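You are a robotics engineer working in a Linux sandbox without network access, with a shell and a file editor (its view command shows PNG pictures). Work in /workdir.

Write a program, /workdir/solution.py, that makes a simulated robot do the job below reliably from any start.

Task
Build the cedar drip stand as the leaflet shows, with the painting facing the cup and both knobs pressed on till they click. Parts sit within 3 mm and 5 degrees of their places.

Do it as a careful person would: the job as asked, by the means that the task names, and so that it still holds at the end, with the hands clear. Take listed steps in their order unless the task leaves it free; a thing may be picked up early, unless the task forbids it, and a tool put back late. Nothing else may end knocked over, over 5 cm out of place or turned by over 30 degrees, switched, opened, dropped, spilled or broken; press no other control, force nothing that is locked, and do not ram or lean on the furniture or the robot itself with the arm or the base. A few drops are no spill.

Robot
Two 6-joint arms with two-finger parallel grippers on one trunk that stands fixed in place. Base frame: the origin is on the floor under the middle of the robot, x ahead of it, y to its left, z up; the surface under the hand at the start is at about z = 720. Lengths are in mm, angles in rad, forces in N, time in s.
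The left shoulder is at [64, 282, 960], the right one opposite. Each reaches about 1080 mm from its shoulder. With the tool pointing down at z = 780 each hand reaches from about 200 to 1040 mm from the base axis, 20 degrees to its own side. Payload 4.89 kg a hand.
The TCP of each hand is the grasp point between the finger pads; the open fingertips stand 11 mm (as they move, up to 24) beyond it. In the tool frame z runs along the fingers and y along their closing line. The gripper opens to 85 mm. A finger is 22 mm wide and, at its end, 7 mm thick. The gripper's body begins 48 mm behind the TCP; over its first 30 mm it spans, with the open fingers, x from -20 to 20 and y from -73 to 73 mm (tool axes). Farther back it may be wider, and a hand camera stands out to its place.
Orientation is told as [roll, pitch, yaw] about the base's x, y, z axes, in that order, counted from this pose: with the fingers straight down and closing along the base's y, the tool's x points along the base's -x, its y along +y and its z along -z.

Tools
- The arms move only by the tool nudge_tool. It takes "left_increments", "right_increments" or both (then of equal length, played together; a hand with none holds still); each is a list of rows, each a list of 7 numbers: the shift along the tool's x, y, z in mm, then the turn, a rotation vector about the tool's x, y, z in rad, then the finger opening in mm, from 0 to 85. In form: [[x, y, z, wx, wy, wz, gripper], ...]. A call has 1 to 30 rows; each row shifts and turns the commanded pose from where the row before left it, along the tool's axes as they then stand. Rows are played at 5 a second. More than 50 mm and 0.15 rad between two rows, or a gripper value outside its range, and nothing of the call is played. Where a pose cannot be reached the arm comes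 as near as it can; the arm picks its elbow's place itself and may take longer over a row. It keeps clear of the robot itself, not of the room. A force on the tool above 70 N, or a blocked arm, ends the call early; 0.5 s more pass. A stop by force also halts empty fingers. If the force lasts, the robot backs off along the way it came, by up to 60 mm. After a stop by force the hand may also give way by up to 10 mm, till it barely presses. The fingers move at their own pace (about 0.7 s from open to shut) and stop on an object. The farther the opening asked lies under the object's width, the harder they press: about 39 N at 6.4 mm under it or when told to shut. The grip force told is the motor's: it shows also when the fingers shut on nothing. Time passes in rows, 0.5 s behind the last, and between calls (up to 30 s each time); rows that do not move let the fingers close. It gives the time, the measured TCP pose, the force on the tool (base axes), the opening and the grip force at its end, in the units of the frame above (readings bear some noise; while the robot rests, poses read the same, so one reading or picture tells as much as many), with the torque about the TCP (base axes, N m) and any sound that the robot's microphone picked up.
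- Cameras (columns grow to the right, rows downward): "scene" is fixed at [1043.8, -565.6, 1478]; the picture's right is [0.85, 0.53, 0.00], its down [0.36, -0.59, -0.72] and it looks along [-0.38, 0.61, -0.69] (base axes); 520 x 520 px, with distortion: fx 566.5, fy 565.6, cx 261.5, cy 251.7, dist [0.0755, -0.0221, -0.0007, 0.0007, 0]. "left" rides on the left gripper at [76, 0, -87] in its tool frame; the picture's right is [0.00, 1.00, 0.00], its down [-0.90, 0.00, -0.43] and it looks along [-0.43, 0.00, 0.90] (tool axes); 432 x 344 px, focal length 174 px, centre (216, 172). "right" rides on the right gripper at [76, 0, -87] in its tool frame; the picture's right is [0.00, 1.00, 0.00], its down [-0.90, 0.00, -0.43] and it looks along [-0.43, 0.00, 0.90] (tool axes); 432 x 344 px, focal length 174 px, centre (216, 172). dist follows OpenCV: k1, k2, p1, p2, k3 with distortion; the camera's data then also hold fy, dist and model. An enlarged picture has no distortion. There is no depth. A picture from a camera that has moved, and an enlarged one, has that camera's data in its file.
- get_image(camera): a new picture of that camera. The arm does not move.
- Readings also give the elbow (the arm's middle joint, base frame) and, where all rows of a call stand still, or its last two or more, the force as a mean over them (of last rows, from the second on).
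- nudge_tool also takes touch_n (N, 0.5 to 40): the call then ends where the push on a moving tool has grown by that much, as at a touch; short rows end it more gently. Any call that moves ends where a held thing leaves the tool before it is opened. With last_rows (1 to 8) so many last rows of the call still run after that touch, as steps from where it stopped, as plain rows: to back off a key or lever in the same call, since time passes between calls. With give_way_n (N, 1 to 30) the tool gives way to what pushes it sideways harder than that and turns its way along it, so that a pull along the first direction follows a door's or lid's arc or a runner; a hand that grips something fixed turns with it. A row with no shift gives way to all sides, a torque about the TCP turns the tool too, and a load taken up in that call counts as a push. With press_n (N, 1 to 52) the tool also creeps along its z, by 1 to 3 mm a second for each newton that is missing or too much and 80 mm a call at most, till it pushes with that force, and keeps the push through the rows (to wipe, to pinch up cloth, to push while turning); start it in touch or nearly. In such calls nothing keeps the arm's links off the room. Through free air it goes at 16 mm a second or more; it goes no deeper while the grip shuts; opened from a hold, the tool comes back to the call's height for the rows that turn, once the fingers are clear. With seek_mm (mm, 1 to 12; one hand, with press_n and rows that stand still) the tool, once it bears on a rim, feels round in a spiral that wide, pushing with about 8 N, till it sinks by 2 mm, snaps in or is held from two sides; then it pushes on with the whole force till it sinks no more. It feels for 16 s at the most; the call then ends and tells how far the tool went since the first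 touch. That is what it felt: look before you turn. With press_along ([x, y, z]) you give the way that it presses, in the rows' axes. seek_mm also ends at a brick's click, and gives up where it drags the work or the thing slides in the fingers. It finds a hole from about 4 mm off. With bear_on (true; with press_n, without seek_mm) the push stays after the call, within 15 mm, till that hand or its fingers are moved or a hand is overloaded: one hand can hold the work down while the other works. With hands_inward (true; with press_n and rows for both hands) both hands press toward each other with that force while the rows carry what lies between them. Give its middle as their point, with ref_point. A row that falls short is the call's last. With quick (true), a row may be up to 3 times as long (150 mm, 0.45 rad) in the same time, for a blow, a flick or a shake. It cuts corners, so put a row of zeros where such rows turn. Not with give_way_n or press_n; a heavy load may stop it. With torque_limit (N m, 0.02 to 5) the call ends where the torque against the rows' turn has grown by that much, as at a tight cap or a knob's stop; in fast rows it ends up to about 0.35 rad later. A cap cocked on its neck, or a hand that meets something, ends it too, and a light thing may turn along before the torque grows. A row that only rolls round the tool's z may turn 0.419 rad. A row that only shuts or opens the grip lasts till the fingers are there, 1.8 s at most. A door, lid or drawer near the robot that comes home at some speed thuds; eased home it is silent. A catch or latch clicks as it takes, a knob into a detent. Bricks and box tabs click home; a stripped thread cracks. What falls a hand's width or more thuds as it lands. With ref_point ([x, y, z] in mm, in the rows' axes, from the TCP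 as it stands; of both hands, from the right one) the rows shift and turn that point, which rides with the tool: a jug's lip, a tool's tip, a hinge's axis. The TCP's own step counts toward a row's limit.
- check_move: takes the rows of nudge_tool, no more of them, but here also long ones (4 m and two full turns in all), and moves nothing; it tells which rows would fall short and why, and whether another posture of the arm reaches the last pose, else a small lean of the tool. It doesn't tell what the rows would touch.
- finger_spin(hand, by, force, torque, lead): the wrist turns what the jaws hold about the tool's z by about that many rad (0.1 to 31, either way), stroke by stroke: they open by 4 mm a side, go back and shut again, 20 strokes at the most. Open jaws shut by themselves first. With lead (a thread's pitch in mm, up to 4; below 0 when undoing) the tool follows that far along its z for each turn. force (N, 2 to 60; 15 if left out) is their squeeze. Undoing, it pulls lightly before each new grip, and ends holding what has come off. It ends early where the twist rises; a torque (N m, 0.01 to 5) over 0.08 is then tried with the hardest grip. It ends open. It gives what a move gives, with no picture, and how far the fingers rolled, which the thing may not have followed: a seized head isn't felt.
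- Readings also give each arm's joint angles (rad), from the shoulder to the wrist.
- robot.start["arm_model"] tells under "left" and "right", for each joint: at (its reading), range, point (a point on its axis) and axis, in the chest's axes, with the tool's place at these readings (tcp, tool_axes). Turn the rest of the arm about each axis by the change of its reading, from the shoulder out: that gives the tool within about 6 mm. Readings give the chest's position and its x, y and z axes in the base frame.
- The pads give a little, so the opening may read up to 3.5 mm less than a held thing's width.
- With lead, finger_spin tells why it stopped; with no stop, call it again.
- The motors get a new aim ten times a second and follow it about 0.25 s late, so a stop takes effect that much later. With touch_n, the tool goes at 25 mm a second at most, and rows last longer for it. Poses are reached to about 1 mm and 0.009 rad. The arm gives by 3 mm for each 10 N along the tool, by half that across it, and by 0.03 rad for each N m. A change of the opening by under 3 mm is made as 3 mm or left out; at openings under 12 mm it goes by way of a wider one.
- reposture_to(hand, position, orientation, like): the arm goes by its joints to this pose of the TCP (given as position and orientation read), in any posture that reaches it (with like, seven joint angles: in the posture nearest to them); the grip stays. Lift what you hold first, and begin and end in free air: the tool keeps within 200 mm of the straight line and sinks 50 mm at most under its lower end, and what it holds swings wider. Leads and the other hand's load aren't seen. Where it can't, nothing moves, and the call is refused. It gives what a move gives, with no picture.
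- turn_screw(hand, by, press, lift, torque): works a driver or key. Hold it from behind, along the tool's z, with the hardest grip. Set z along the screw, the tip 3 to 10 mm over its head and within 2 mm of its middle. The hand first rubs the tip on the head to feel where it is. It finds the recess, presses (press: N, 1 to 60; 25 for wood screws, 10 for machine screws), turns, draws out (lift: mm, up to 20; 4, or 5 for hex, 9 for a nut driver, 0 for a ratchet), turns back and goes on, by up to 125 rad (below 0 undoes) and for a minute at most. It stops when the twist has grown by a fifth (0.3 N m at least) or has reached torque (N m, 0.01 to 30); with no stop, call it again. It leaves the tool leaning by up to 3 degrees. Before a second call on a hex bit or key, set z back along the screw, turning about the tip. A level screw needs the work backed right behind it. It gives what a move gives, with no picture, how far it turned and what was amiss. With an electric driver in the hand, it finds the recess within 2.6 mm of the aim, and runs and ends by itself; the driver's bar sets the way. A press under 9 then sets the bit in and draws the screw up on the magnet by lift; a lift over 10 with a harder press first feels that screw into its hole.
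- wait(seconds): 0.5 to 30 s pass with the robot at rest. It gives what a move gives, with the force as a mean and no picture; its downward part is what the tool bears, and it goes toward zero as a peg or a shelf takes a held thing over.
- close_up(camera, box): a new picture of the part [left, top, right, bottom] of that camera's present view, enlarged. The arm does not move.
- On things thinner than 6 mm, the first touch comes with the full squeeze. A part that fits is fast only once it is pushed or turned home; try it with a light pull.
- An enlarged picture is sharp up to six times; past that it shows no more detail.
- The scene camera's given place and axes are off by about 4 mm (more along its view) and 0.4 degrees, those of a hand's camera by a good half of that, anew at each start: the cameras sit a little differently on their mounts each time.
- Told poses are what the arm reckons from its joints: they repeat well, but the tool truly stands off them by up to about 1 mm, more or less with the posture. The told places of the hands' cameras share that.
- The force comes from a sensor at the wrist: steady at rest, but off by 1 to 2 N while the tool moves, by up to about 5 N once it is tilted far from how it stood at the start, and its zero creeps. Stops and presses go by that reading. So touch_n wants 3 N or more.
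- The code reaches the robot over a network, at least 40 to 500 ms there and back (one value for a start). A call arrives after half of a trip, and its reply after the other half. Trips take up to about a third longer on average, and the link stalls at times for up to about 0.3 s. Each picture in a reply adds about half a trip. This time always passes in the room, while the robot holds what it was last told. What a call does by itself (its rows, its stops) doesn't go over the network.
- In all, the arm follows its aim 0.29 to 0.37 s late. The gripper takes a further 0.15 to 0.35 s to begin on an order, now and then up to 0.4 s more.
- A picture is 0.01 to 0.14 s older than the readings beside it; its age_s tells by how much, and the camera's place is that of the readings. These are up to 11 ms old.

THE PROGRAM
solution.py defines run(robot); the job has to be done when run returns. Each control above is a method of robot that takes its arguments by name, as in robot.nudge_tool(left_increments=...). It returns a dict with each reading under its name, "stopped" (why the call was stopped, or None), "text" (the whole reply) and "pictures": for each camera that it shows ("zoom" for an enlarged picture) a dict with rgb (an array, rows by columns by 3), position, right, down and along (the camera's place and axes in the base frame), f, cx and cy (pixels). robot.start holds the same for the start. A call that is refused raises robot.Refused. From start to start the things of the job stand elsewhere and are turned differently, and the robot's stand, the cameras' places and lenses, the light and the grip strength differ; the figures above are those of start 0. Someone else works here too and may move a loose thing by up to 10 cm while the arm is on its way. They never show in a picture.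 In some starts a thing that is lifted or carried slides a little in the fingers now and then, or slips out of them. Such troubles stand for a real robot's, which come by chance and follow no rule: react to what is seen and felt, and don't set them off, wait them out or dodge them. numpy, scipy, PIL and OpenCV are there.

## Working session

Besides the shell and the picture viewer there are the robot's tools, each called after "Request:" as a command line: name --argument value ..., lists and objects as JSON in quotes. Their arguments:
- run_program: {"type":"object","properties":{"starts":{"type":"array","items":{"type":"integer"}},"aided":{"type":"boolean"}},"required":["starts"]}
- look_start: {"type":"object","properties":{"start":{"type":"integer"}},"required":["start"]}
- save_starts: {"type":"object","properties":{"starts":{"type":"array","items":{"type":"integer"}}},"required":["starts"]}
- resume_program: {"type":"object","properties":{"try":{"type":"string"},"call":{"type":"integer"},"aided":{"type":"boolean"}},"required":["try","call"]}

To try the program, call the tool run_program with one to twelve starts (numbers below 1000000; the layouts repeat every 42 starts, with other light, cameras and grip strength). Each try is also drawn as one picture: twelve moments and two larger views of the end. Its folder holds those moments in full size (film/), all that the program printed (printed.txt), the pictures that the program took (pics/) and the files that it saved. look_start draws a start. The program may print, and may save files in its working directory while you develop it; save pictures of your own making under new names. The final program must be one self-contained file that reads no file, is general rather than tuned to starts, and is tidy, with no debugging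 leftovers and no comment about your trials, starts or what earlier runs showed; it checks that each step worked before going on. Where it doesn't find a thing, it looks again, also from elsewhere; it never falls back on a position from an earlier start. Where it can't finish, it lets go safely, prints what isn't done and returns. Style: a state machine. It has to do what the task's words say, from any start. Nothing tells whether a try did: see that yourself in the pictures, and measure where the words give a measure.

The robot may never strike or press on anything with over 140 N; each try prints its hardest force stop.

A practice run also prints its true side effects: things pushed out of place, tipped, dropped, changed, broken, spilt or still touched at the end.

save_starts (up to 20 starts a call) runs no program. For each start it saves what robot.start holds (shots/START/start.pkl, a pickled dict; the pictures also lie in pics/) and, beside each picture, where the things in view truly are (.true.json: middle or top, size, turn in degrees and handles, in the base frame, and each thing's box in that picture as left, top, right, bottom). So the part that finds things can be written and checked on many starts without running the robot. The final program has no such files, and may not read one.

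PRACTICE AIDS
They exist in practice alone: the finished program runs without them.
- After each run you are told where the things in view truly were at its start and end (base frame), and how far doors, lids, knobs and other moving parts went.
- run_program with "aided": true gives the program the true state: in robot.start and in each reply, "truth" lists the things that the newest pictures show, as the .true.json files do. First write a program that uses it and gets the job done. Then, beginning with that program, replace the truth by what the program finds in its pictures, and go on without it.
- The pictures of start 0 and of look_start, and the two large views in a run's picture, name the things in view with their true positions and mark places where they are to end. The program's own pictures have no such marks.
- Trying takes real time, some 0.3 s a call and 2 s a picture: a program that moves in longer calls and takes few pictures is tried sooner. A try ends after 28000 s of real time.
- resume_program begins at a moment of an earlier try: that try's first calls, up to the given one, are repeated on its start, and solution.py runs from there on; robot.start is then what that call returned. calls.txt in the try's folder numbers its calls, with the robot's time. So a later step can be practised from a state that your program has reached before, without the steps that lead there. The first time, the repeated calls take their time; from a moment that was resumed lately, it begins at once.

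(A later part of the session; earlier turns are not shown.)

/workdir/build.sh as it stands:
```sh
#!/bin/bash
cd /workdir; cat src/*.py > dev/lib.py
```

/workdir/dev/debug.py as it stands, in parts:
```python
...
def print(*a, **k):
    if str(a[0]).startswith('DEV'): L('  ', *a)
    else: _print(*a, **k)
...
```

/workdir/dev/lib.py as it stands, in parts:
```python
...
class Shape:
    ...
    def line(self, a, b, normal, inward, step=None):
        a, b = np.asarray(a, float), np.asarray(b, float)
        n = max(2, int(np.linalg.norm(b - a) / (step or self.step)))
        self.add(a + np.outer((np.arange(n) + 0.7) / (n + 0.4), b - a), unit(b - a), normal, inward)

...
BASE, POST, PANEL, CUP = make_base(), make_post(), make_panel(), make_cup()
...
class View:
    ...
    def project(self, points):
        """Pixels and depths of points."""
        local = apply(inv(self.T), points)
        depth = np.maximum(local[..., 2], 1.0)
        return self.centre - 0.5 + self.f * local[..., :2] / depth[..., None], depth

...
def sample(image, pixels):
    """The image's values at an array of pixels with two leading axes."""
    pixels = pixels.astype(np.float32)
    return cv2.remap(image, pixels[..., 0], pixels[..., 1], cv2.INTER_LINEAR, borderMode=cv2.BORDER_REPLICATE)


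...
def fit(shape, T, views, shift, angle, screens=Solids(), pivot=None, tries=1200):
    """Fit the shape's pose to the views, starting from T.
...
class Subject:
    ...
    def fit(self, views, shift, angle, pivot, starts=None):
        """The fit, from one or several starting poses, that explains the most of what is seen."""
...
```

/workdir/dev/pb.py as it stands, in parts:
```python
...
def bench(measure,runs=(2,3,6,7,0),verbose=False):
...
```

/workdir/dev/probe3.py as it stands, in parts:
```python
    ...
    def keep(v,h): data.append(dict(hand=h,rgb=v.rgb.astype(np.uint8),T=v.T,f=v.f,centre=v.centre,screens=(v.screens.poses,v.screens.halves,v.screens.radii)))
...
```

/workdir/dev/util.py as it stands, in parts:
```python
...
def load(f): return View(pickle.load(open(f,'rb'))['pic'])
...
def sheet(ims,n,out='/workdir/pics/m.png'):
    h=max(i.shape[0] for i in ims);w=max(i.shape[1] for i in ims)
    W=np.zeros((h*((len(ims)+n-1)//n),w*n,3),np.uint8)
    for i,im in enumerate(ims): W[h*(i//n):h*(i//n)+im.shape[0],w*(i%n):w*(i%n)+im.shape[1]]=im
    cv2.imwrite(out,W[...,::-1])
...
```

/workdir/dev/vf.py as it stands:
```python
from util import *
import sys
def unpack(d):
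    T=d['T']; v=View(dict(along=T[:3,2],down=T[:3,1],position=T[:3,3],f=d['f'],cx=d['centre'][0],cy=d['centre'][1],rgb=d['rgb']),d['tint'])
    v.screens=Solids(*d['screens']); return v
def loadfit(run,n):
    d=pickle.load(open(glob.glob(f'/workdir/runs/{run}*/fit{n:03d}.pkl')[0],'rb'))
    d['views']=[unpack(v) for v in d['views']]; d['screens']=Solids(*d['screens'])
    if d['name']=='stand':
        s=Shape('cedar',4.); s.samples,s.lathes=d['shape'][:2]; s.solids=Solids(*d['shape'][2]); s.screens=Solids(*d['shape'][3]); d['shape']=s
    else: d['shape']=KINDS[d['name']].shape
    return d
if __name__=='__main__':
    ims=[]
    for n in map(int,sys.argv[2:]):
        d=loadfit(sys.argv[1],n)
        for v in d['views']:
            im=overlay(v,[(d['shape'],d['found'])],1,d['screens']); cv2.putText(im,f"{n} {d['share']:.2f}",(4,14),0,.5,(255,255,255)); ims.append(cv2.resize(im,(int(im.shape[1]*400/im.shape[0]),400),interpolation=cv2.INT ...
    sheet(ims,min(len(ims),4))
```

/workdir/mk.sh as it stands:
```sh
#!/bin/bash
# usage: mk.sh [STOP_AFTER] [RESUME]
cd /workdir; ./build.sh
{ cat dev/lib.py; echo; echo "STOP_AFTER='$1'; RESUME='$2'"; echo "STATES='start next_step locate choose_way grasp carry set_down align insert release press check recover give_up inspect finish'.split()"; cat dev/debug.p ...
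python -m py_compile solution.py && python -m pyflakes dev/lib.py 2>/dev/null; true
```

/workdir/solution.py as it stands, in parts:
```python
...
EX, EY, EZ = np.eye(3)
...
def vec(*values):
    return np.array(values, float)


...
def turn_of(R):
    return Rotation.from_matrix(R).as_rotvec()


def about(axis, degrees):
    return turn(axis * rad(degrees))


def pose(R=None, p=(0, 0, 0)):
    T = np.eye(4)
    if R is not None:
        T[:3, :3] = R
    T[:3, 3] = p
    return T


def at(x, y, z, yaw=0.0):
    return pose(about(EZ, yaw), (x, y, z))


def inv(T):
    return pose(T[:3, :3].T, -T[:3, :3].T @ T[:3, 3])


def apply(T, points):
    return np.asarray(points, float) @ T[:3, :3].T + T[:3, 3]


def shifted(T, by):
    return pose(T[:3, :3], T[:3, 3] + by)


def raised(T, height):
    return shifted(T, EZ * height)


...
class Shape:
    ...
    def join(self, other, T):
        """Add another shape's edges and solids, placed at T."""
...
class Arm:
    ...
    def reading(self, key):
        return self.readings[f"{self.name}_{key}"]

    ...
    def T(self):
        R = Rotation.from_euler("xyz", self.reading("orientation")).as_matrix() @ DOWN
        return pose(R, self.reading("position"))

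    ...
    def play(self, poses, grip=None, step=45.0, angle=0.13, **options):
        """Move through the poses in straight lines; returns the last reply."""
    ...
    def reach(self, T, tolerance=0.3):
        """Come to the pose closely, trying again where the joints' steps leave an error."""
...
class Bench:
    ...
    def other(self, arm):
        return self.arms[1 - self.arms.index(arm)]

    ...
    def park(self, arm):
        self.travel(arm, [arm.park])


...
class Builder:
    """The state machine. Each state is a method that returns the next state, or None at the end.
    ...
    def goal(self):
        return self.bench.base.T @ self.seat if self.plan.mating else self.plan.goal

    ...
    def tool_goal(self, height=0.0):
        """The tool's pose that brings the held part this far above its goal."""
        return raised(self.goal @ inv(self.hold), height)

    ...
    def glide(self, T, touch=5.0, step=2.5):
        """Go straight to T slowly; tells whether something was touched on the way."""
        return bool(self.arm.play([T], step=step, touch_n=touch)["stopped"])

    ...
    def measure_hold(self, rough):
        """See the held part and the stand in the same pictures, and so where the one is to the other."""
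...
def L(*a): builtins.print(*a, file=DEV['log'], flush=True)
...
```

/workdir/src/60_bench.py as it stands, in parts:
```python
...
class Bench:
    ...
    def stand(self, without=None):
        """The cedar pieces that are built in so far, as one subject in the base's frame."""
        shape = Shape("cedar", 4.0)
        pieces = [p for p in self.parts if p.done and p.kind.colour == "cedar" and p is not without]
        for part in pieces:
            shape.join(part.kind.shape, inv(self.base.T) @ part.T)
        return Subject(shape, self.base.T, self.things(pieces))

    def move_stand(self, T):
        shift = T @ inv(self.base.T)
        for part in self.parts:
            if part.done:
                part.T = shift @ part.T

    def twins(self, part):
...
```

```bash
cd /workdir && python - <<'EOF'
import re
p='src/60_bench.py'; s=open(p).read()
s=s.replace("""            shape.join(part.kind.shape, inv(self.base.T) @ part.T)
""","""            shape.join(part.kind.shape, part.seat)
""")
s=s.replace("""        shift = T @ inv(self.base.T)
        for part in self.parts:
            if part.done:
                part.T = shift @ part.T
""","""        for part in self.parts:
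            if part.done:
                part.T = T @ part.seat
""")
open(p,'w').write(s)
EOF
cat > dev/exp1.py <<'EOF'

def corners_now(b):
    c=apply(inv(b.goal)@b.arm.T@b.hold,[(-55,0,0),(55,0,0)]); return vec(c[:,0].mean(),c[0,1],c[1,1],c[0,2]-160,c[1,2]-160)
def exp_insert(b):
    arm=b.arm; R=b.goal[:3,:3]
    arm.play([b.tool_goal(172)])
    for axis,name in ((-EZ,'z'),(R[:,1],'y'),(R[:,0],'x')):
        for i in range(10):
            A=shifted(arm.aim,axis*0.2); keep=A; arm.play([A]); arm.aim=keep
            L('STEP',name,(arm.T[:3,3]-keep[:3,3]).round(1),(1000*turn_of(arm.T[:3,:3]@keep[:3,:3].T)).round(0),arm.reading('joint angles'),corners_now(b))
        arm.play([b.tool_goal(172)])
    for off in ((0,0),(0,1.5),(1.2,-1),(0,-2),(-1.2,1)):
        arm.play([shifted(b.tool_goal(163),R@vec(*off,0))])
        L('BEFORE',off,corners_now(b))
        b.glide(raised(arm.aim,-8),3.0,1.0)
        L('TOUCH',corners_now(b))
        if b.short>157.5:
            r=arm.play([arm.aim]*3,press_n=4.0,seek_mm=3.0)
            L('SEEK',corners_now(b),r['text'][:900])
        arm.play([raised(arm.aim,168-b.short)],step=6.0)
        b.measure_hold(rough=False)
        L('AFTER',corners_now(b))
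    return None
Builder.insert=exp_insert
EOF
./mk.sh "" /workdir/runs/009_start2/snap115.pkl && cat dev/exp1.py >> solution.py
```

```text
(no output)
```

Request:
resume_program --try "009_start2" --call 115

```text
start 2: the program ran to its end; ended at 531 s after 103 calls; force stops 0; side effects: drip panel is still touched; picture: runs/010_start2/film.png
truly, at the start (base frame, mm): cedar stand base middle [842.0, -116.0, 732.0], turned 161.0 degrees; grooved post middle [787.0, -445.0, 756.0], turned 89.0 degrees; grooved post middle [788.0, -382.0, 756.0], turned 89.0 degrees; painted panel middle [718.0, -292.0, 788.0], turned 179.0 degrees; little blue cup middle [707.0, 300.0, 749.0], turned 175.0 degrees; cedar top board middle [852.0, 127.0, 747.0], turned 89.0 degrees; new coffee sock middle [692.0, 89.0, 786.0], turned 179.0 degrees; dark knob middle [833.0, -293.0, 744.0], turned 89.0 degrees; dark knob middle [1008.0, -265.0, 732.0], turned 37.0 degrees; drip stand leaflet middle [529.0, -115.0, 853.0], turned 89.0 degrees; sock board middle [783.0, 127.0, 769.0], turned 89.0 degrees; post board middle [778.0, -363.0, 735.0], turned 89.0 degrees; white collecting cup middle [485.0, -595.0, 745.0], turned 90.0 degrees
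truly, at the end (base frame, mm): cedar stand base middle [750.0, -117.0, 732.0], turned -141.0 degrees; grooved post middle [812.0, -93.0, 825.0], turned -141.0 degrees; grooved post middle [715.0, -171.0, 824.0], turned 40.0 degrees; painted panel middle [766.0, -132.0, 967.0], turned -140.0 degrees; little blue cup middle [707.0, 300.0, 749.0], turned 175.0 degrees; cedar top board middle [852.0, 127.0, 747.0], turned 89.0 degrees; new coffee sock middle [692.0, 89.0, 786.0], turned 179.0 degrees; dark knob middle [833.0, -293.0, 744.0], turned 89.0 degrees; dark knob middle [1008.0, -265.0, 732.0], turned 37.0 degrees; drip stand leaflet middle [529.0, -115.0, 853.0], turned 89.0 degrees; sock board middle [783.0, 127.0, 769.0], turned 89.0 degrees; post board middle [778.0, -363.0, 735.0], turned 89.0 degrees
truly, parts that move: corn mill crank turns from 0 (shut) to 360 (open) degrees: -0 at the start, -0 to -0 on the way, -0 at the end
```

```bash
cd /workdir && grep -E "^(STEP|BEFORE|TOUCH|SEEK|AFTER)" -A0 runs/010_start2/log.txt | sed 's/  */ /g' | cut -c1-700; grep -A6 "^SEEK" runs/010_start2/log.txt | head -30 | cut -c1-400
```

```text
STEP z [ 0.1 0.2 -0.2] [-1. 0. 3.] [0.209, 0.648, 0.0, 0.986, 1.632, 1.569, -0.482] [-0.22 -0.3 0.25 11.5 11.5 ]
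--
STEP z [ 0.1 0.1 -0. ] [-1. 0. 3.] [0.209, 0.648, 0.0, 0.986, 1.632, 1.569, -0.482] [-0.16 -0.22 0.33 11.5 11.5 ]
--
STEP z [0.1 0.2 0.2] [-1. 0. 3.] [0.209, 0.648, 0.0, 0.986, 1.632, 1.569, -0.482] [-0.22 -0.3 0.25 11.5 11.5 ]
--
STEP z [0.1 0.1 0.4] [-1. 0. 3.] [0.209, 0.648, 0.0, 0.986, 1.632, 1.569, -0.482] [-0.16 -0.22 0.33 11.5 11.5 ]
--
STEP z [-0. 0.1 -0.3] [-1. 0. 3.] [0.209, 0.649, 0.0, 0.988, 1.635, 1.569, -0.482] [-0.08 -0.28 0.26 10.6 10.6 ]
--
STEP z [-0. 0. -0.1] [-1. 0. 3.] [0.209, 0.649, 0.0, 0.988, 1.635, 1.569, -0.482] [-0.02 -0.2 0.34 10.6 10.6 ]
--
STEP z [-0. 0.1 0.1] [-1. 0. 3.] [0.209, 0.649, 0.0, 0.988, 1.635, 1.569, -0.482] [-0.08 -0.28 0.26 10.6 10.6 ]
--
STEP z [-0. 0. 0.3] [-1. 0. 3.] [0.209, 0.649, 0.0, 0.988, 1.635, 1.569, -0.482] [-0.02 -0.2 0.34 10.6 10.6 ]
--
STEP z [-0. 0.1 0.5] [-1. 0. 3.] [0.209, 0.649, 0.0, 0.988, 1.635, 1.569, -0.482] [-0.08 -0.28 0.26 10.6 10.6 ]
--
STEP z [0.1 0. 0.7] [-1. 0. 3.] [0.209, 0.649, 0.0, 0.988, 1.635, 1.569, -0.482] [-0.09 -0.14 0.4 10.6 10.6 ]
--
STEP y [0. 0.2 0. ] [-0. -1. -2.] [0.209, 0.648, 0.0, 0.984, 1.63, 1.569, -0.473] [-0.3 0.37 0.03 12.06 11.95]
--
STEP y [-0.1 0.3 0. ] [-0. -1. -2.] [0.209, 0.648, 0.0, 0.984, 1.63, 1.569, -0.473] [-0.3 0.37 0.03 12.06 11.95]
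--
STEP y [ 0.7 0. -0.2] [-0. -1. -2.] [0.208, 0.651, 0.0, 0.983, 1.63, 1.569, -0.473] [-0.69 1.32 0.99 11.86 11.75]
--
STEP y [ 0.5 0.2 -0.1] [-0. -1. -2.] [0.208, 0.649, 0.0, 0.983, 1.63, 1.569, -0.473] [-0.69 1.32 0.99 11.96 11.85]
--
STEP y [ 0.4 0.3 -0.1] [-0. -1. -2.] [0.208, 0.649, 0.0, 0.983, 1.63, 1.569, -0.473] [-0.69 1.32 0.99 11.96 11.85]
--
STEP y [ 0.3 0.5 -0.1] [-0. -1. -2.] [0.208, 0.649, 0.0, 0.983, 1.63, 1.569, -0.473] [-0.69 1.32 0.99 11.96 11.85]
--
STEP y [-0.3 -0.3 -0.1] [-0. -1. -2.] [0.208, 0.648, 0.0, 0.986, 1.632, 1.569, -0.475] [ 0.27 1.71 1.37 11.96 11.85]
--
STEP y [ 0.4 -0.3 -0.3] [-0. -1. -2.] [0.206, 0.649, 0.0, 0.983, 1.63, 1.569, -0.475] [-0.31 2.43 2.09 11.76 11.65]
--
STEP y [ 0.3 -0.3 -0.3] [-0. -1. -2.] [0.206, 0.649, 0.0, 0.984, 1.63, 1.569, -0.475] [-0.24 2.51 2.17 11.76 11.65]
--
STEP y [ 0.2 -0.1 -0.3] [-0. -1. -2.] [0.206, 0.649, 0.0, 0.984, 1.63, 1.569, -0.475] [-0.24 2.51 2.17 11.76 11.65]
--
STEP x [ 0.3 0.2 -0.2] [-0. -1. -2.] [0.209, 0.649, 0.0, 0.986, 1.632, 1.569, -0.473] [-0.36 0.29 -0.04 11.66 11.55]
--
STEP x [ 0.4 0.4 -0.3] [-0. -1. -2.] [0.209, 0.649, 0.0, 0.986, 1.632, 1.569, -0.473] [-0.36 0.29 -0.04 11.56 11.45]
--
STEP x [ 0.4 -0.3 0.1] [-0. -1. -2.] [0.208, 0.648, 0.0, 0.988, 1.632, 1.569, -0.473] [ 0.29 0.79 0.45 11.96 11.85]
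--
STEP x [ 0.6 -0.1 -0. ] [-0. -1. -2.] [0.208, 0.648, 0.0, 0.988, 1.632, 1.569, -0.473] [ 0.23 0.71 0.37 11.86 11.75]
--
STEP x [ 0.6 0. -0. ] [-0. -1. -2.] [0.208, 0.648, 0.0, 0.988, 1.632, 1.569, -0.473] [ 0.31 0.65 0.31 11.86 11.75]
--
STEP x [ 0.3 -0.7 0.1] [-0. -1. -2.] [0.208, 0.644, 0.0, 0.991, 1.634, 1.569, -0.475] [ 1.26 1.03 0.7 11.96 11.85]
--
STEP x [ 0.5 -0.7 0.1] [-0. -1. -2.] [0.208, 0.644, 0.0, 0.991, 1.634, 1.569, -0.475] [ 1.25 1.17 0.84 11.96 11.85]
--
STEP x [ 0.7 -0.6 0.1] [-0. -1. -2.] [0.208, 0.644, 0.0, 0.991, 1.634, 1.569, -0.475] [ 1.25 1.17 0.84 11.96 11.85]
--
STEP x [ 0.7 -0.4 0.1] [-0. -1. -2.] [0.208, 0.644, 0.0, 0.991, 1.634, 1.569, -0.475] [ 1.26 1.03 0.7 11.96 11.85]
--
STEP x [ 0.9 -0.3 0.1] [-0. -1. -2.] [0.208, 0.644, 0.0, 0.991, 1.634, 1.569, -0.475] [ 1.33 1.11 0.78 11.96 11.85]
--
BEFORE (0, 0) [0.13 0.57 0.23 3.11 2.89]
--
TOUCH [-0.02 0.4 0.06 0.56 0.45]
--
SEEK [ 1.61 -1.13 2.38 0.21 0.21] clock: 395.5
--
AFTER [1.87 0.68 2.2 6.07 6.7 ]
--
BEFORE (0, 1.5) [0.71 2.75 1.4 1.82 2.34]
--
TOUCH [-0.17 2.56 1.44 0.19 0.38]
--
SEEK [ 3.01 2.48 1.36 -0.05 0.8 ] clock: 425.4
--
AFTER [1.72 2.16 1.19 6.57 6.28]
--
BEFORE (1.2, -1) [ 0.82 -0.07 -1.03 2.47 2.18]
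--
TOUCH [ 0.58 -0.52 -1.49 0.37 0.08]
--
SEEK [ 2.35 -1.25 -2. 0.66 0.59] clock: 457.2
--
AFTER [ 2.02 -1.86 -2.59 6.53 6.09]
--
BEFORE (0, -2) [-0.06 -2.08 -1.82 2.23 1.79]
--
TOUCH [-0.63 -2.32 -2.07 0.54 -0.12]
--
SEEK [ 1.15 -1.25 -0.01 0.16 0.48] clock: 490.4
--
AFTER [-0.07 -0.25 0.72 6.74 6.37]
--
BEFORE (-1.2, 1) [-2.01 1.81 1.57 2.64 2.05]
--
TOUCH [-1.93 1.76 1.73 0.24 -0.35]
--
SEEK [-4.26 -0.43 2.41 0.15 -1.21] clock: 521.3
--
AFTER [-2.92 -0.41 3.21 7.73 6.05]
SEEK [ 1.61 -1.13  2.38  0.21  0.21] clock: 395.5
left_position: [771.6, -13.3, 914.1]
left_orientation: [1.302, 0.544, 2.621]
left_ft_force: [-0.6, 0.0, 1.5]
left_mean force: [-0.53, 0.21, 1.53]
left_ft_torque: [0.23, -0.02, 0.03]
left_opening: 85.2
--
SEEK [ 3.01  2.48  1.36 -0.05  0.8 ] clock: 425.4
left_position: [723.1, -32.6, 963.8]
left_orientation: [-0.749, 0.48, 1.147]
left_ft_force: [0.7, 1.6, 0.9]
left_mean force: [0.54, 1.59, 0.98]
left_ft_torque: [-0.11, 0.18, -0.22]
left_opening: 85.2
--
SEEK [ 2.35 -1.25 -2.    0.66  0.59] clock: 457.2
left_position: [794.7, -15.9, 921.9]
left_orientation: [0.808, 0.951, 2.052]
left_ft_force: [-0.5, 0.2, 1.4]
left_mean force: [-0.57, 0.26, 1.38]
left_ft_torque: [0.21, -0.03, 0.05]
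left_opening: 85.2
--
SEEK [ 1.15 -1.25 -0.01  0.16  0.48] clock: 490.4
left_position: [720.1, -31.0, 964.5]
left_orientation: [-0.745, 0.479, 1.15]
left_ft_force: [1.1, 1.1, 1.0]
left_mean force: [0.83, 1.2, 1.09]
left_ft_torque: [-0.06, 0.25, -0.21]
```

```bash
cd /workdir/dev && cat > p4.py <<'EOF'
from vf import *
import re,os
# rectify post top faces / groove face from the sharpest saved views
cands=[]
for run in ('009_start3','009_start2','010_start2','008_start1','009_start0','009_start7'):
    for f in sorted(glob.glob(f'/workdir/runs/{run}/fit*.pkl')):
        n=int(f[-7:-4]); d=pickle.load(open(f,'rb'))
        if d['name']!='post' or d['share']<.7: continue
        for i,v in enumerate(d['views']):
            e=apply(inv(d['found']),v['T'][:3,3])
            for z in (150,10):
                w=e-(12,0,z); dist=np.linalg.norm(w)
                c=apply(inv(v['T'])@d['found'],(12,0,z)); px=v['centre']+v['f']*c[:2]/c[2]
                if w[0]/dist>.6 and abs(w[1])/dist<.3 and (px>40).all() and (px<(390,300)).all(): cands.append((v['f']/dist,run,n,i,z,(w/dist).round(2)))
cands.sort(key=lambda c:-c[0]); ims=[]
for c in cands[:8]:
    print(c); d=loadfit(c[1],c[2]); v=d['views'][c[3]]; k=10
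    T=fit(POST,d['found'],[v],1.,.5,d['screens']).T
    z0=135 if c[4]==150 else -5
    Y,Z=np.meshgrid(np.arange(-22,22,1/k),np.arange(z0+30,z0,-1/k))
    im=sample(v.rgb,v.project(apply(T,np.stack([0*Y+12,Y,Z],-1)))[0]); im=np.clip(im*1.5,0,255).astype(np.uint8).copy()
    for y in (-20,-4,-3,3,4,20): cv2.line(im,(int((y+22)*k),130),(int((y+22)*k),170),(0,255,255),1)
    ims.append(im)
sheet(ims,4)
EOF
python p4.py
```

```text
(np.float64(2.408140569423951), '009_start3', 21, 1, 150, array([0.71, 0.26, 0.65]))
```

View /workdir/pics/m.png

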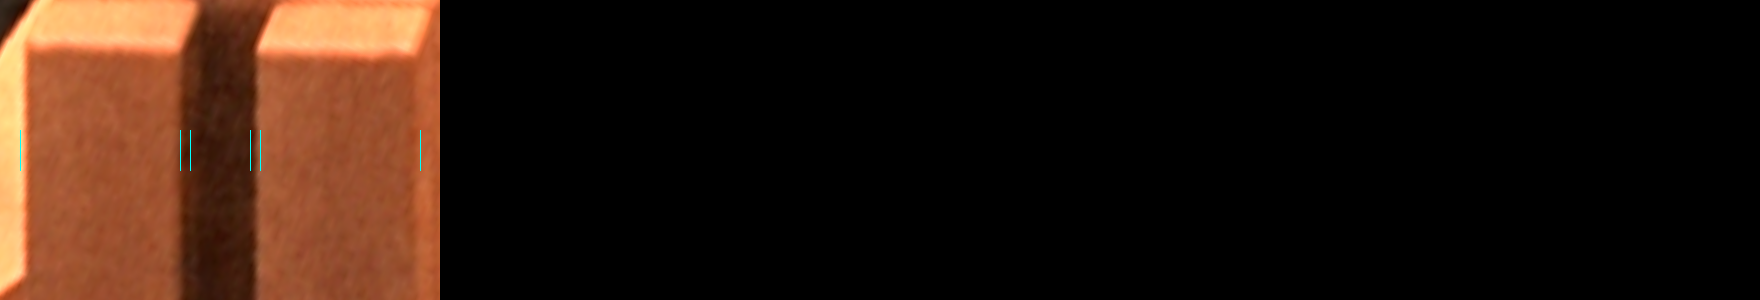

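```bash
cd /workdir && cat > dev/exp2.py <<'EOF'

def corners_now(b,side=0):
    c=apply(inv(b.goal)@b.arm.T@b.hold,[(-55,3*side,0),(55,3*side,0)]); return vec(c[:,0].mean(),c[0,1],c[1,1],c[0,2]-160,c[1,2]-160)
def exp_insert(b):
    arm=b.arm
    for side,lean,off in ((1,25,(0,0)),(1,25,(0,1.0)),(1,25,(0,-1.5)),(-1,25,(0,0)),(-1,25,(0.5,1.2)),(-1,18,(0,0)),(1,18,(0,0))):
        b.bench.park(b.bench.other(arm))
        def P(angle,y,z):
            return b.goal@pose(about(EX,-side*angle),(off[0],off[1]+side*y,160+z))@at(0,-3*side,0)@inv(b.hold)
        arm.play([P(a,1.2,5) for a in np.linspace(0,lean,5)])
        arm.reach(P(lean,1.2,2))
        L('BEFORE',side,lean,off,corners_now(b,side))
        b.glide(P(lean,1.2,-5),3.0,1.0)
        L('TOUCH',corners_now(b,side))
        z=corners_now(b,side)[3:].mean()
        path=[P(lean,4.5,z+.6)]+[P(lean*(1-t),4.5+t*.9,z+.6-2.5*t) for t in np.linspace(0,1,12)[1:]]
        r=arm.play(path,step=4.0,touch_n=5.0)
        L('UPRIGHT',corners_now(b,side),r['stopped'] and r['stopped'][:20],arm.reading('ft_force'))
        b.glide(P(0,5.0,-10),5.0,2.0)
        if b.short<153: b.glide(P(0,3.0,-30),5.0,3.0)
        L('END',corners_now(b),arm.reading('ft_force'))
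        arm.play([raised(arm.aim,168-b.short)],step=6.0)
        b.measure_hold(rough=False)
        L('AFTER',corners_now(b))
    return None
Builder.insert=exp_insert
EOF
./mk.sh "" /workdir/runs/009_start2/snap115.pkl && cat dev/exp2.py >> solution.py
```

```text
(no output)
```

Request:
resume_program --try "009_start2" --call 115

```text
start 2: the program ran to its end; ended at 624 s after 146 calls; force stops 0; side effects: drip panel is still touched; picture: runs/011_start2/film.png
truly, at the start (base frame, mm): cedar stand base middle [842.0, -116.0, 732.0], turned 161.0 degrees; grooved post middle [787.0, -445.0, 756.0], turned 89.0 degrees; grooved post middle [788.0, -382.0, 756.0], turned 89.0 degrees; painted panel middle [718.0, -292.0, 788.0], turned 179.0 degrees; little blue cup middle [707.0, 300.0, 749.0], turned 175.0 degrees; cedar top board middle [852.0, 127.0, 747.0], turned 89.0 degrees; new coffee sock middle [692.0, 89.0, 786.0], turned 179.0 degrees; dark knob middle [833.0, -293.0, 744.0], turned 89.0 degrees; dark knob middle [1008.0, -265.0, 732.0], turned 37.0 degrees; drip stand leaflet middle [529.0, -115.0, 853.0], turned 89.0 degrees; sock board middle [783.0, 127.0, 769.0], turned 89.0 degrees; post board middle [778.0, -363.0, 735.0], turned 89.0 degrees; white collecting cup middle [485.0, -595.0, 745.0], turned 90.0 degrees
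truly, at the end (base frame, mm): cedar stand base middle [750.0, -117.0, 732.0], turned -141.0 degrees; grooved post middle [811.0, -94.0, 824.0], turned -142.0 degrees; grooved post middle [715.0, -171.0, 824.0], turned 39.0 degrees; painted panel middle [763.0, -132.0, 967.0], turned -141.0 degrees; little blue cup middle [707.0, 300.0, 749.0], turned 175.0 degrees; cedar top board middle [852.0, 127.0, 747.0], turned 89.0 degrees; new coffee sock middle [692.0, 89.0, 786.0], turned 179.0 degrees; dark knob middle [833.0, -293.0, 744.0], turned 89.0 degrees; dark knob middle [1008.0, -265.0, 732.0], turned 37.0 degrees; drip stand leaflet middle [529.0, -115.0, 853.0], turned 89.0 degrees; sock board middle [783.0, 127.0, 769.0], turned 89.0 degrees; post board middle [778.0, -363.0, 735.0], turned 89.0 degrees
```

```bash
cd /workdir; grep -E "^(STEP|BEFORE|TOUCH|UPRIGHT|END|AFTER|!!)|stand views" runs/011_start2/log.txt | sed 's/  */ /g' | cut -c1-200
```

```text
 fit#5 stand views 1 share 0.72 n 587 moved [ 1.09 -0. 0.03] [ 0.05 -0.03 0.03] 0.1s
 fit#6 stand views 1 share 0.65 n 571 moved [ 0.07 -1.3 -0.19] [-0.02 -0.02 0.41] 0.1s
 fit#9 stand views 1 share 0.73 n 568 moved [-1.56 -0.66 -0.03] [-0.01 -0.02 0.22] 0.1s
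 fit#10 stand views 1 share 0.74 n 527 moved [-1.68 -1.54 -0.24] [ 0.01 -0.06 0.11] 0.1s
BEFORE 1 25 (0, 0) [0.02 1.42 1.48 1.97 2.01]
TOUCH [-0.62 1.72 1.77 -2.57 -2.64]
UPRIGHT [ 0.26 6.13 6.14 -4.89 -4.65] None [-0.1, 0.1, -0.4]
END [ 0.52 0.08 0.09 -30.98 -30.75] [-0.3, -0.1, -0.2]
 fit#12 stand views 1 share 0.73 n 826 moved [-0.6 -0.59 -0.29] [ 0.15 -0.03 0.11] 0.1s
 fit#13 stand views 1 share 0.66 n 957 moved [-0.52 -0.42 -0.5 ] [-0.02 0.03 -0.17] 0.1s
AFTER [0.17 0.5 1.32 8.55 8.46]
BEFORE 1 25 (0, 1.0) [-0.3 1.35 1.77 2.55 2.85]
TOUCH [-0.33 0.47 0.89 -1.84 -1.87]
UPRIGHT [-0.29 7.37 7.1 -3.15 -3.24] None [-0.3, -0.2, -0.6]
END [ -0.26 1.14 1.08 -30.45 -30.54] [-0.1, 0.0, -0.1]
 fit#15 stand views 1 share 0.74 n 829 moved [ 0.35 0.03 -0.27] [0.2 0.02 0.06] 0.1s
 fit#16 stand views 1 share 0.61 n 956 moved [ 0.4 -1.01 -0.48] [ 0.09 0.12 -0.34] 0.1s
AFTER [-0.27 1.51 0.97 8.55 8.39]
BEFORE 1 25 (0, -1.5) [ 0.61 -0.18 -0.38 2.05 2.35]
TOUCH [ 0.16 0.54 0.35 -0.98 -1. ]
UPRIGHT [-0.21 4.42 4.32 -3.24 -3.62] None [-0.4, 0.1, -0.2]
END [ -0.16 -0.93 -0.82 -30.34 -30.72] [-0.5, -0.3, -0.4]
 fit#18 stand views 1 share 0.73 n 811 moved [-0.18 -0.11 -0.12] [0.12 0.05 0.24] 0.1s
 fit#19 stand views 1 share 0.67 n 911 moved [ 0.12 0.15 -0.72] [-0.11 0.02 -0.57] 0.1s
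AFTER [-0.63 -0.4 -0.84 6.74 6.41]
BEFORE -1 25 (0, 0) [-0.26 -0.76 -0.2 1.46 1.47]
TOUCH [ 0.33 -0.71 -1.02 -3.3 -3.08]
UPRIGHT [ 0.61 -5.01 -5.34 -5.39 -5.28] None [0.0, 0.5, -0.8]
END [ 0.3 0.45 0.11 -30.49 -30.37] [-0.3, -0.3, -0.3]
 fit#21 stand views 1 share 0.73 n 818 moved [ 0.16 -0.06 -0.05] [ 0.11 0.08 -0.03] 0.1s
 fit#22 stand views 1 share 0.69 n 924 moved [-0.28 0.3 -0.71] [-0.07 -0.03 -0.62] 0.1s
AFTER [ 0.4 0.3 -0.06 8.27 8.36]
BEFORE -1 25 (0.5, 1.2) [ 0.27 -0.53 -0.09 1.91 2.08]
TOUCH [ 1.72 0.2 0.42 -1.31 -0.6 ]
UPRIGHT [ 1.02 -4.17 -4.97 -0.28 -0.4 ] stopped in row 21 (r [0.2, -0.2, 1.1]
END [ 0.8 -1.61 -2.41 -0.31 -0.43] [0.0, 0.0, 1.9]
 fit#24 stand views 1 share 0.75 n 778 moved [-0.22 -0.36 -0.05] [ 0.05 0.06 -0.07] 0.1s
 fit#25 stand views 1 share 0.71 n 897 moved [-0.48 0.38 -0.62] [-0.09 0.08 -0.55] 0.1s
AFTER [ 1.55 -4.22 -4.7 6.07 6.49]
BEFORE -1 18 (0, 0) [-0.39 -1.88 -1.56 2.07 1.9 ]
TOUCH [ 0.2 -1.9 -1.59 -2.14 -2.09]
UPRIGHT [-0.61 -5.62 -5.33 -3.58 -4.13] None [-0.1, 0.3, -0.4]
END [ -0.18 -0.46 -0.17 -30.2 -30.52] [-0.5, -0.2, -0.1]
 fit#27 stand views 1 share 0.76 n 813 moved [ 0.38 0.09 -0.14] [ 0.12 -0.01 0.4 ] 0.1s
 fit#28 stand views 1 share 0.69 n 922 moved [ 0.65 -0.47 -0.66] [-0.09 -0. -0.25] 0.1s
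AFTER [ 0.12 -0.82 -0.08 8.18 7.82]
BEFORE 1 18 (0, 0) [0.24 0.53 0.46 2.31 2.41]
TOUCH [-0.26 1.37 1.3 -1.15 -1.6 ]
UPRIGHT [-0.46 6.09 5.84 -2.97 -3.22] None [-0.6, 0.0, -0.6]
END [ -0.66 0.05 0.02 -29.97 -30.23] [-0.5, 0.0, 0.2]
 fit#30 stand views 1 share 0.76 n 814 moved [-0.02 -0.18 -0.17] [ 0.1 0.08 -0.02] 0.1s
 fit#31 stand views 1 share 0.69 n 924 moved [ 0.12 0.74 -0.66] [-0.08 -0.04 -0.62] 0.1s
AFTER [-0.34 0.29 -0.17 7.1 6.93]
END calls 261 cpu 33.178726937
```

```bash
cd /workdir && cat runs/009_start13/printed.txt; sed -n '/== carry .first post/,/SETBACK the stand/p' runs/009_start13/log.txt | sed 's/ stopped in row \([0-9]*\).*/ STOP\1/; s/  */ /g' | grep -v "n=1 p" | cut -c1-170 | head -130
```

```text
setback with the panel: the stand is not where it was
setback with the panel: the stand is not where it was
setback with the panel: the stand is not where it was
setback with the panel: the stand is not where it was
setback with the panel: something is in the way where it is to be set down
setback with the panel: something is in the way where it is to be set down
setback with the panel: something is in the way where it is to be set down
setback with the panel: something is in the way where it is to be set down
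setback with the panel: something is in the way where it is to be set down
not done: panel, cup, top board, first knob, second knob, sock
== carry [first post] call 78 cpu 81
 79 t=219.6 nudge r n=27 p=[698.7 -77.8 910.6] F=[ 0.4 0.6 -1.3] o=24.1 
== align [first post] call 79 cpu 81
 81 t=227.1 nudge l n=26 p=[ 798.1 62.6 1038.2] F=[ 0.9 0.8 -0.5] o=72.8 
 fit#18 stand views 1 share 0.89 n 218 moved [-0.74 -0.76 0.01] [ 0. -0.01 0.01] 0.0s
 fit#19 stand views 1 share 0.89 n 344 moved [-0.26 -0.06 -0.01] [-0.01 -0.02 0.15] 0.0s
 fit#20 post views 2 share 0.59 n 639 moved [-0.53 0.95 -0.72] [ 0.13 -0.63 -0.67] 0.1s
 fit#21 post views 2 share 0.59 n 640 moved [-0.6 0.96 -0.78] [ 0.13 -0.66 -0.91] 0.5s
 84 t=231.4 nudge r n=7 {'touch_n': 5.0} p=[698. -77.6 883.8] F=[ 1. 0.8 -1. ] o=24.1 
 86 t=235.9 nudge l n=12 p=[743.9 29.4 849.2] F=[1.8 1.2 0. ] o=72.8 
 fit#22 stand views 1 share 0.86 n 89 moved [-0.2 -0.55 -0.05] [-0.03 0.02 -0.12] 0.0s
 fit#23 stand views 1 share 0.95 n 261 moved [-0.26 -0.25 -0.11] [-0.01 -0.01 -0.03] 0.0s
 fit#24 post views 2 share 0.79 n 256 moved [-0.52 -0.16 0.08] [0.26 0.48 0.08] 0.1s
== insert [first post] call 87 cpu 84
 94 t=245.9 nudge r n=11 {'touch_n': 6.0} p=[698.8 -77.1 856.2] F=[0.3 1.4 0.1] o=24.1 STOP11
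 DEV short 0.5
== release [first post] call 94 cpu 84
 96 t=249.2 nudge r n=5 p=[672.3 -48.6 894.6] F=[ 1.5 0.7 -0.7] o=36.4 
== check [first post] call 96 cpu 84
 fit#25 stand views 1 share 0.84 n 317 moved [-0.13 -0.02 -0.41] [0.03 0.07 0.15] 0.0s
 fit#26 stand views 1 share 0.89 n 181 moved [-0.09 -0.97 -0.06] [0.02 0.05 0.02] 0.0s
 fit#27 post views 2 share 0.65 n 472 moved [ 0.43 -0.48 0.09] [-0.61 -0.23 -0.57] 0.1s
 DEV sits first post 0.26 0.65 [ 0.8 -1.4 0.1]
== next_step [first post] call 98 cpu 84
== locate [second post] call 98 cpu 84
 99 t=257.5 nudge l n=30 p=[ 426.2 410. 1233.2] F=[-0.6 -0.1 -0.5] o=72.8 
 100 t=258.7 nudge l n=2 p=[ 468. 440.1 1160.4] F=[-0.7 0.5 -0.3] o=72.8 
 102 t=265.1 nudge r n=22 p=[ 757. -370.7 949.2] F=[-1.5 1.9 0.1] o=36.4 
 fit#28 post views 2 share 0.67 n 874 moved [-0.45 2.4 -1.12] [-0.11 0.08 -1.39] 0.6s
 at [ 782.3 -379. 754.3] yaw 91.3 z [-1. -0.02 -0. ]
== choose_way [second post] call 103 cpu 86
 plan right cost 0.80 final True mating True grasp [ -0. -12. 113.] z [ 0. 0.94 -0.34] x [-0. -0.34 -0.94] goal [ 619.1 -173.7 740. ] yaw 42.1 z [0. 0. 1.]
== grasp [second post] call 103 cpu 86
 105 t=272.9 nudge r n=24 p=[ 650.6 -382. 817.3] F=[0.3 0.1 1.5] o=36.0 
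 fit#29 post views 1 share 0.76 n 254 moved [-0. -0.88 -0.34] [-0.2 0.03 0.55] 0.0s
 107 t=277.1 nudge r n=14 {'touch_n': 5.0} p=[ 669.5 -381.6 766.3] F=[1. 0. 0.8] o=36.0 
 109 t=281.1 nudge r n=5 p=[ 668.4 -381.3 815.8] F=[ 0.5 -0.2 -0.4] o=24.1 
 fit#30 post views 1 share 0.85 n 151 moved [-0.01 -1.16 1.39] [-0.27 0.04 0.62] 0.0s
 fit#31 post views 1 share 0.83 n 149 moved [-0.01 -1.9 2.2 ] [-0.41 0.03 0.74] 0.1s
== carry [second post] call 110 cpu 87
 111 t=288.9 nudge r n=30 p=[ 593.8 -281.1 971.7] F=[ 0.8 0.4 -0.4] o=24.1 
 112 t=295.8 nudge r n=30 p=[ 557.6 -173.9 1104.6] F=[ 1. 2.6 -1.3] o=24.1 
 113 t=298.0 nudge r n=7 p=[ 625.8 -181. 904.3] F=[ 1.7 2.6 -0.9] o=24.1 
== align [second post] call 113 cpu 87
 115 t=303.1 nudge l n=13 p=[ 554.8 -3.3 1028.4] F=[1.7 0.9 0.2] o=72.8 
 117 t=308.0 nudge l n=15 p=[ 439. -142.7 1028.3] F=[ 0.7 -0.9 -1. ] o=72.8 
 fit#32 stand views 1 share 0.71 n 710 moved [ 0.94 -0.99 -0.51] [0.06 0.01 0.25] 0.1s
 fit#33 stand views 1 share 0.55 n 902 moved [ 1.42 -1.02 -0.73] [ 0.08 -0.2 -0.59] 0.1s
 fit#34 post views 2 share 0.60 n 1054 moved [ 0.32 -0.97 -2.3 ] [ 0.41 -0.42 1.2 ] 0.1s
 fit#35 post views 2 share 0.60 n 1054 moved [ 0.43 -0.98 -2.33] [ 0.41 -0.44 1.46] 0.6s
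 120 t=312.4 nudge r n=7 {'touch_n': 5.0} p=[ 623.5 -180.5 880.9] F=[ 1.5 3.9 -1.7] o=24.1 
 122 t=320.4 nudge l n=24 p=[665.6 -50.2 871.5] F=[ 1.9 0.7 -0.1] o=72.8 
 fit#36 stand views 1 share 0.32 n 143 moved [ 0.92 -0.08 -0.07] [-0.02 0. -0.14] 0.0s
 fit#37 stand views 1 share 0.84 n 97 moved [0.02 0.18 0.02] [ 0.02 0.02 -0.14] 0.0s
 fit#38 post views 1 share 0.61 n 218 moved [-1.99 0.61 0.53] [-0.09 0.2 -0.17] 0.0s
== insert [second post] call 123 cpu 93
 130 t=328.6 nudge r n=11 {'touch_n': 6.0} p=[ 625.5 -180.1 870.3] F=[ 1.5 3.1 -1.2] o=24.1 STOP4
 DEV short 17.0
 131 t=329.9 nudge r n=2 p=[ 625.4 -180.1 879.5] F=[ 1. 3.3 -1.6] o=24.1 
 133 t=339.7 nudge l n=30 p=[537.9 -93.2 890.3] F=[-0.3 -0.7 -0.5] o=72.8 
 fit#39 stand views 1 share 0.87 n 93 moved [-0.03 -0.06 -0. ] [ 0.01 0.01 -0.13] 0.0s
 fit#40 stand views 1 share 1.00 n 82 moved [-0.12 0.39 -0. ] [-0.01 -0. -0.2 ] 0.0s
 fit#41 post views 2 share 0.73 n 378 moved [0.56 0.09 0.98] [-0.17 0.58 -0.78] 0.1s
== insert [second post] call 134 cpu 95
 141 t=349.5 nudge r n=11 {'touch_n': 6.0} p=[ 624.8 -182.3 853.1] F=[1.2 3.3 1.3] o=24.1 STOP11
 DEV short 0.7
== release [second post] call 141 cpu 96
 143 t=352.9 nudge r n=5 p=[ 658.2 -221.1 872.3] F=[ 0.8 3.4 -0.4] o=36.0 
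== check [second post] call 143 cpu 96
 fit#42 stand views 1 share 0.19 n 826 moved [ 0.1 -0.14 -0.17] [-0. -0.06 -0.49] 0.1s
 fit#43 stand views 1 share 0.30 n 639 moved [-0.39 -0.17 0. ] [ 0.07 0.03 -0.5 ] 0.1s
 fit#44 post views 0 share 0.00 n 0 moved [ 0. 0. -0.] [0. 0. 0.] 0.0s
 DEV sits second post 0.00 0.00 [0. 0. 0.]
 146 t=357.0 nudge l n=5 p=[ 535.4 -146.8 1003.3] F=[-0.5 -0.2 -1. ] o=72.8 
 148 t=361.9 nudge l n=17 p=[590.6 -2.8 924.8] F=[1.8 0.5 0.1] o=72.8 
 fit#45 stand views 1 share 0.34 n 431 moved [ 0.61 -0.11 -0.16] [ 0.03 -0.09 -0.58] 0.1s
 fit#46 stand views 1 share 0.65 n 98 moved [ 0.12 -0.59 0. ] [ 0.03 0. -0.21] 0.0s
 fit#47 post views 1 share 0.81 n 545 moved [0.2 0.38 0.13] [-1.03 0.27 -0.59] 0.1s
 DEV sits second post 0.30 0.81 [-0.2 -1.1 0.1]
== next_step [second post] call 149 cpu 98
== locate [panel] call 149 cpu 98
 150 t=366.5 nudge l n=16 p=[ 470.2 441. 1159.8] F=[-1. 0.3 -0.1] o=72.8 
 151 t=369.2 nudge r n=7 p=[ 666.1 -329.5 930.4] F=[0.4 1.5 0.3] o=36.0 
 153 t=374.6 nudge r n=20 p=[ 537.5 -196.6 903.6] F=[0.4 1.3 0.3] o=36.0 
 fit#48 panel views 2 share 0.85 n 561 moved [-1.35 0.46 -0.27] [-0.26 -0.1 0.06] 0.3s
 at [ 625.1 -293.2 727.7] yaw -178.7 z [ 0. -0.01 1. ]
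== choose_way [panel] call 154 cpu 99
 plan right cost 0.00 final True mating True grasp [ 0. 0. 120.] z [ 0. 0. -1.] x [ 1. -0. 0.] goal [ 663.9 -132.3 740. ] yaw -138.2 z [0. 0. 1.]
== grasp [panel] call 154 cpu 99
 156 t=382.7 nudge r n=26 p=[ 625.2 -294.3 902.8] F=[0.4 0.7 1.7] o=22.0 
 fit#49 panel views 1 share 0.98 n 158 moved [ 0.35 -0.57 0.39] [ 0.19 -0.15 0.08] 0.0s
 158 t=386.9 nudge r n=14 {'touch_n': 5.0} p=[ 625.5 -293.6 847.9] F=[0.4 0.8 1.7] o=22.0 
 160 t=390.0 nudge r n=3 p=[ 625. -293.7 882.6] F=[-0.1 0.6 0.6] o=5.9 
 fit#50 panel views 1 share 0.98 n 112 moved [ 0.44 -0.25 0.38] [0.09 0.03 0.05] 0.0s
 fit#51 panel views 1 share 0.98 n 112 moved [ 0.61 -0.21 1.24] [0.08 0.13 0.03] 0.1s
== carry [panel] call 161 cpu 100
 162 t=396.0 nudge r n=22 p=[ 663.7 -132.2 1054.7] F=[0.3 0.7 0.4] o=5.9 
== align [panel] call 162 cpu 100
 164 t=401.1 nudge l n=15 p=[ 700.4 14. 1113.6] F=[ 1.2 1.7 -0.8] o=72.8 
 fit#52 stand views 1 share 0.44 n 572 moved [-0.84 1.36 -0.07] [-0.25 -0.06 0.01] 0.1s
 fit#53 stand views 1 share 0.38 n 875 moved [-0.33 1.39 -0.04] [-0.31 -0.24 -0.33] 0.1s
 fit#54 panel views 1 share 0.96 n 112 moved [ 0.11 -0.06 0.06] [ 0. 0.27 -0.11] 0.0s
 fit#55 panel views 1 share 0.96 n 112 moved [ 0.11 -0.12 1.51] [ 0.01 0.23 -0.06] 0.1s
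 167 t=405.1 nudge r n=7 {'touch_n': 5.0} p=[ 665.7 -132.8 1028.2] F=[ 0.4 -0.2 0.5] o=5.9 
 170 t=414.8 nudge l n=30 p=[ 559.3 -18.4 1060.4] F=[ 0.6 -0.4 -0.3] o=72.8 
 fit#56 stand views 1 share 0.40 n 987 moved [ 1.24 -0.28 0.06] [-0.24 -0.24 -0.37] 0.1s
 fit#57 stand views 1 share 0.28 n 726 moved [ 1.72 -1.16 -0.04] [-0.12 0.16 -0.15] 0.1s
!! SETBACK the stand is not where it was
```

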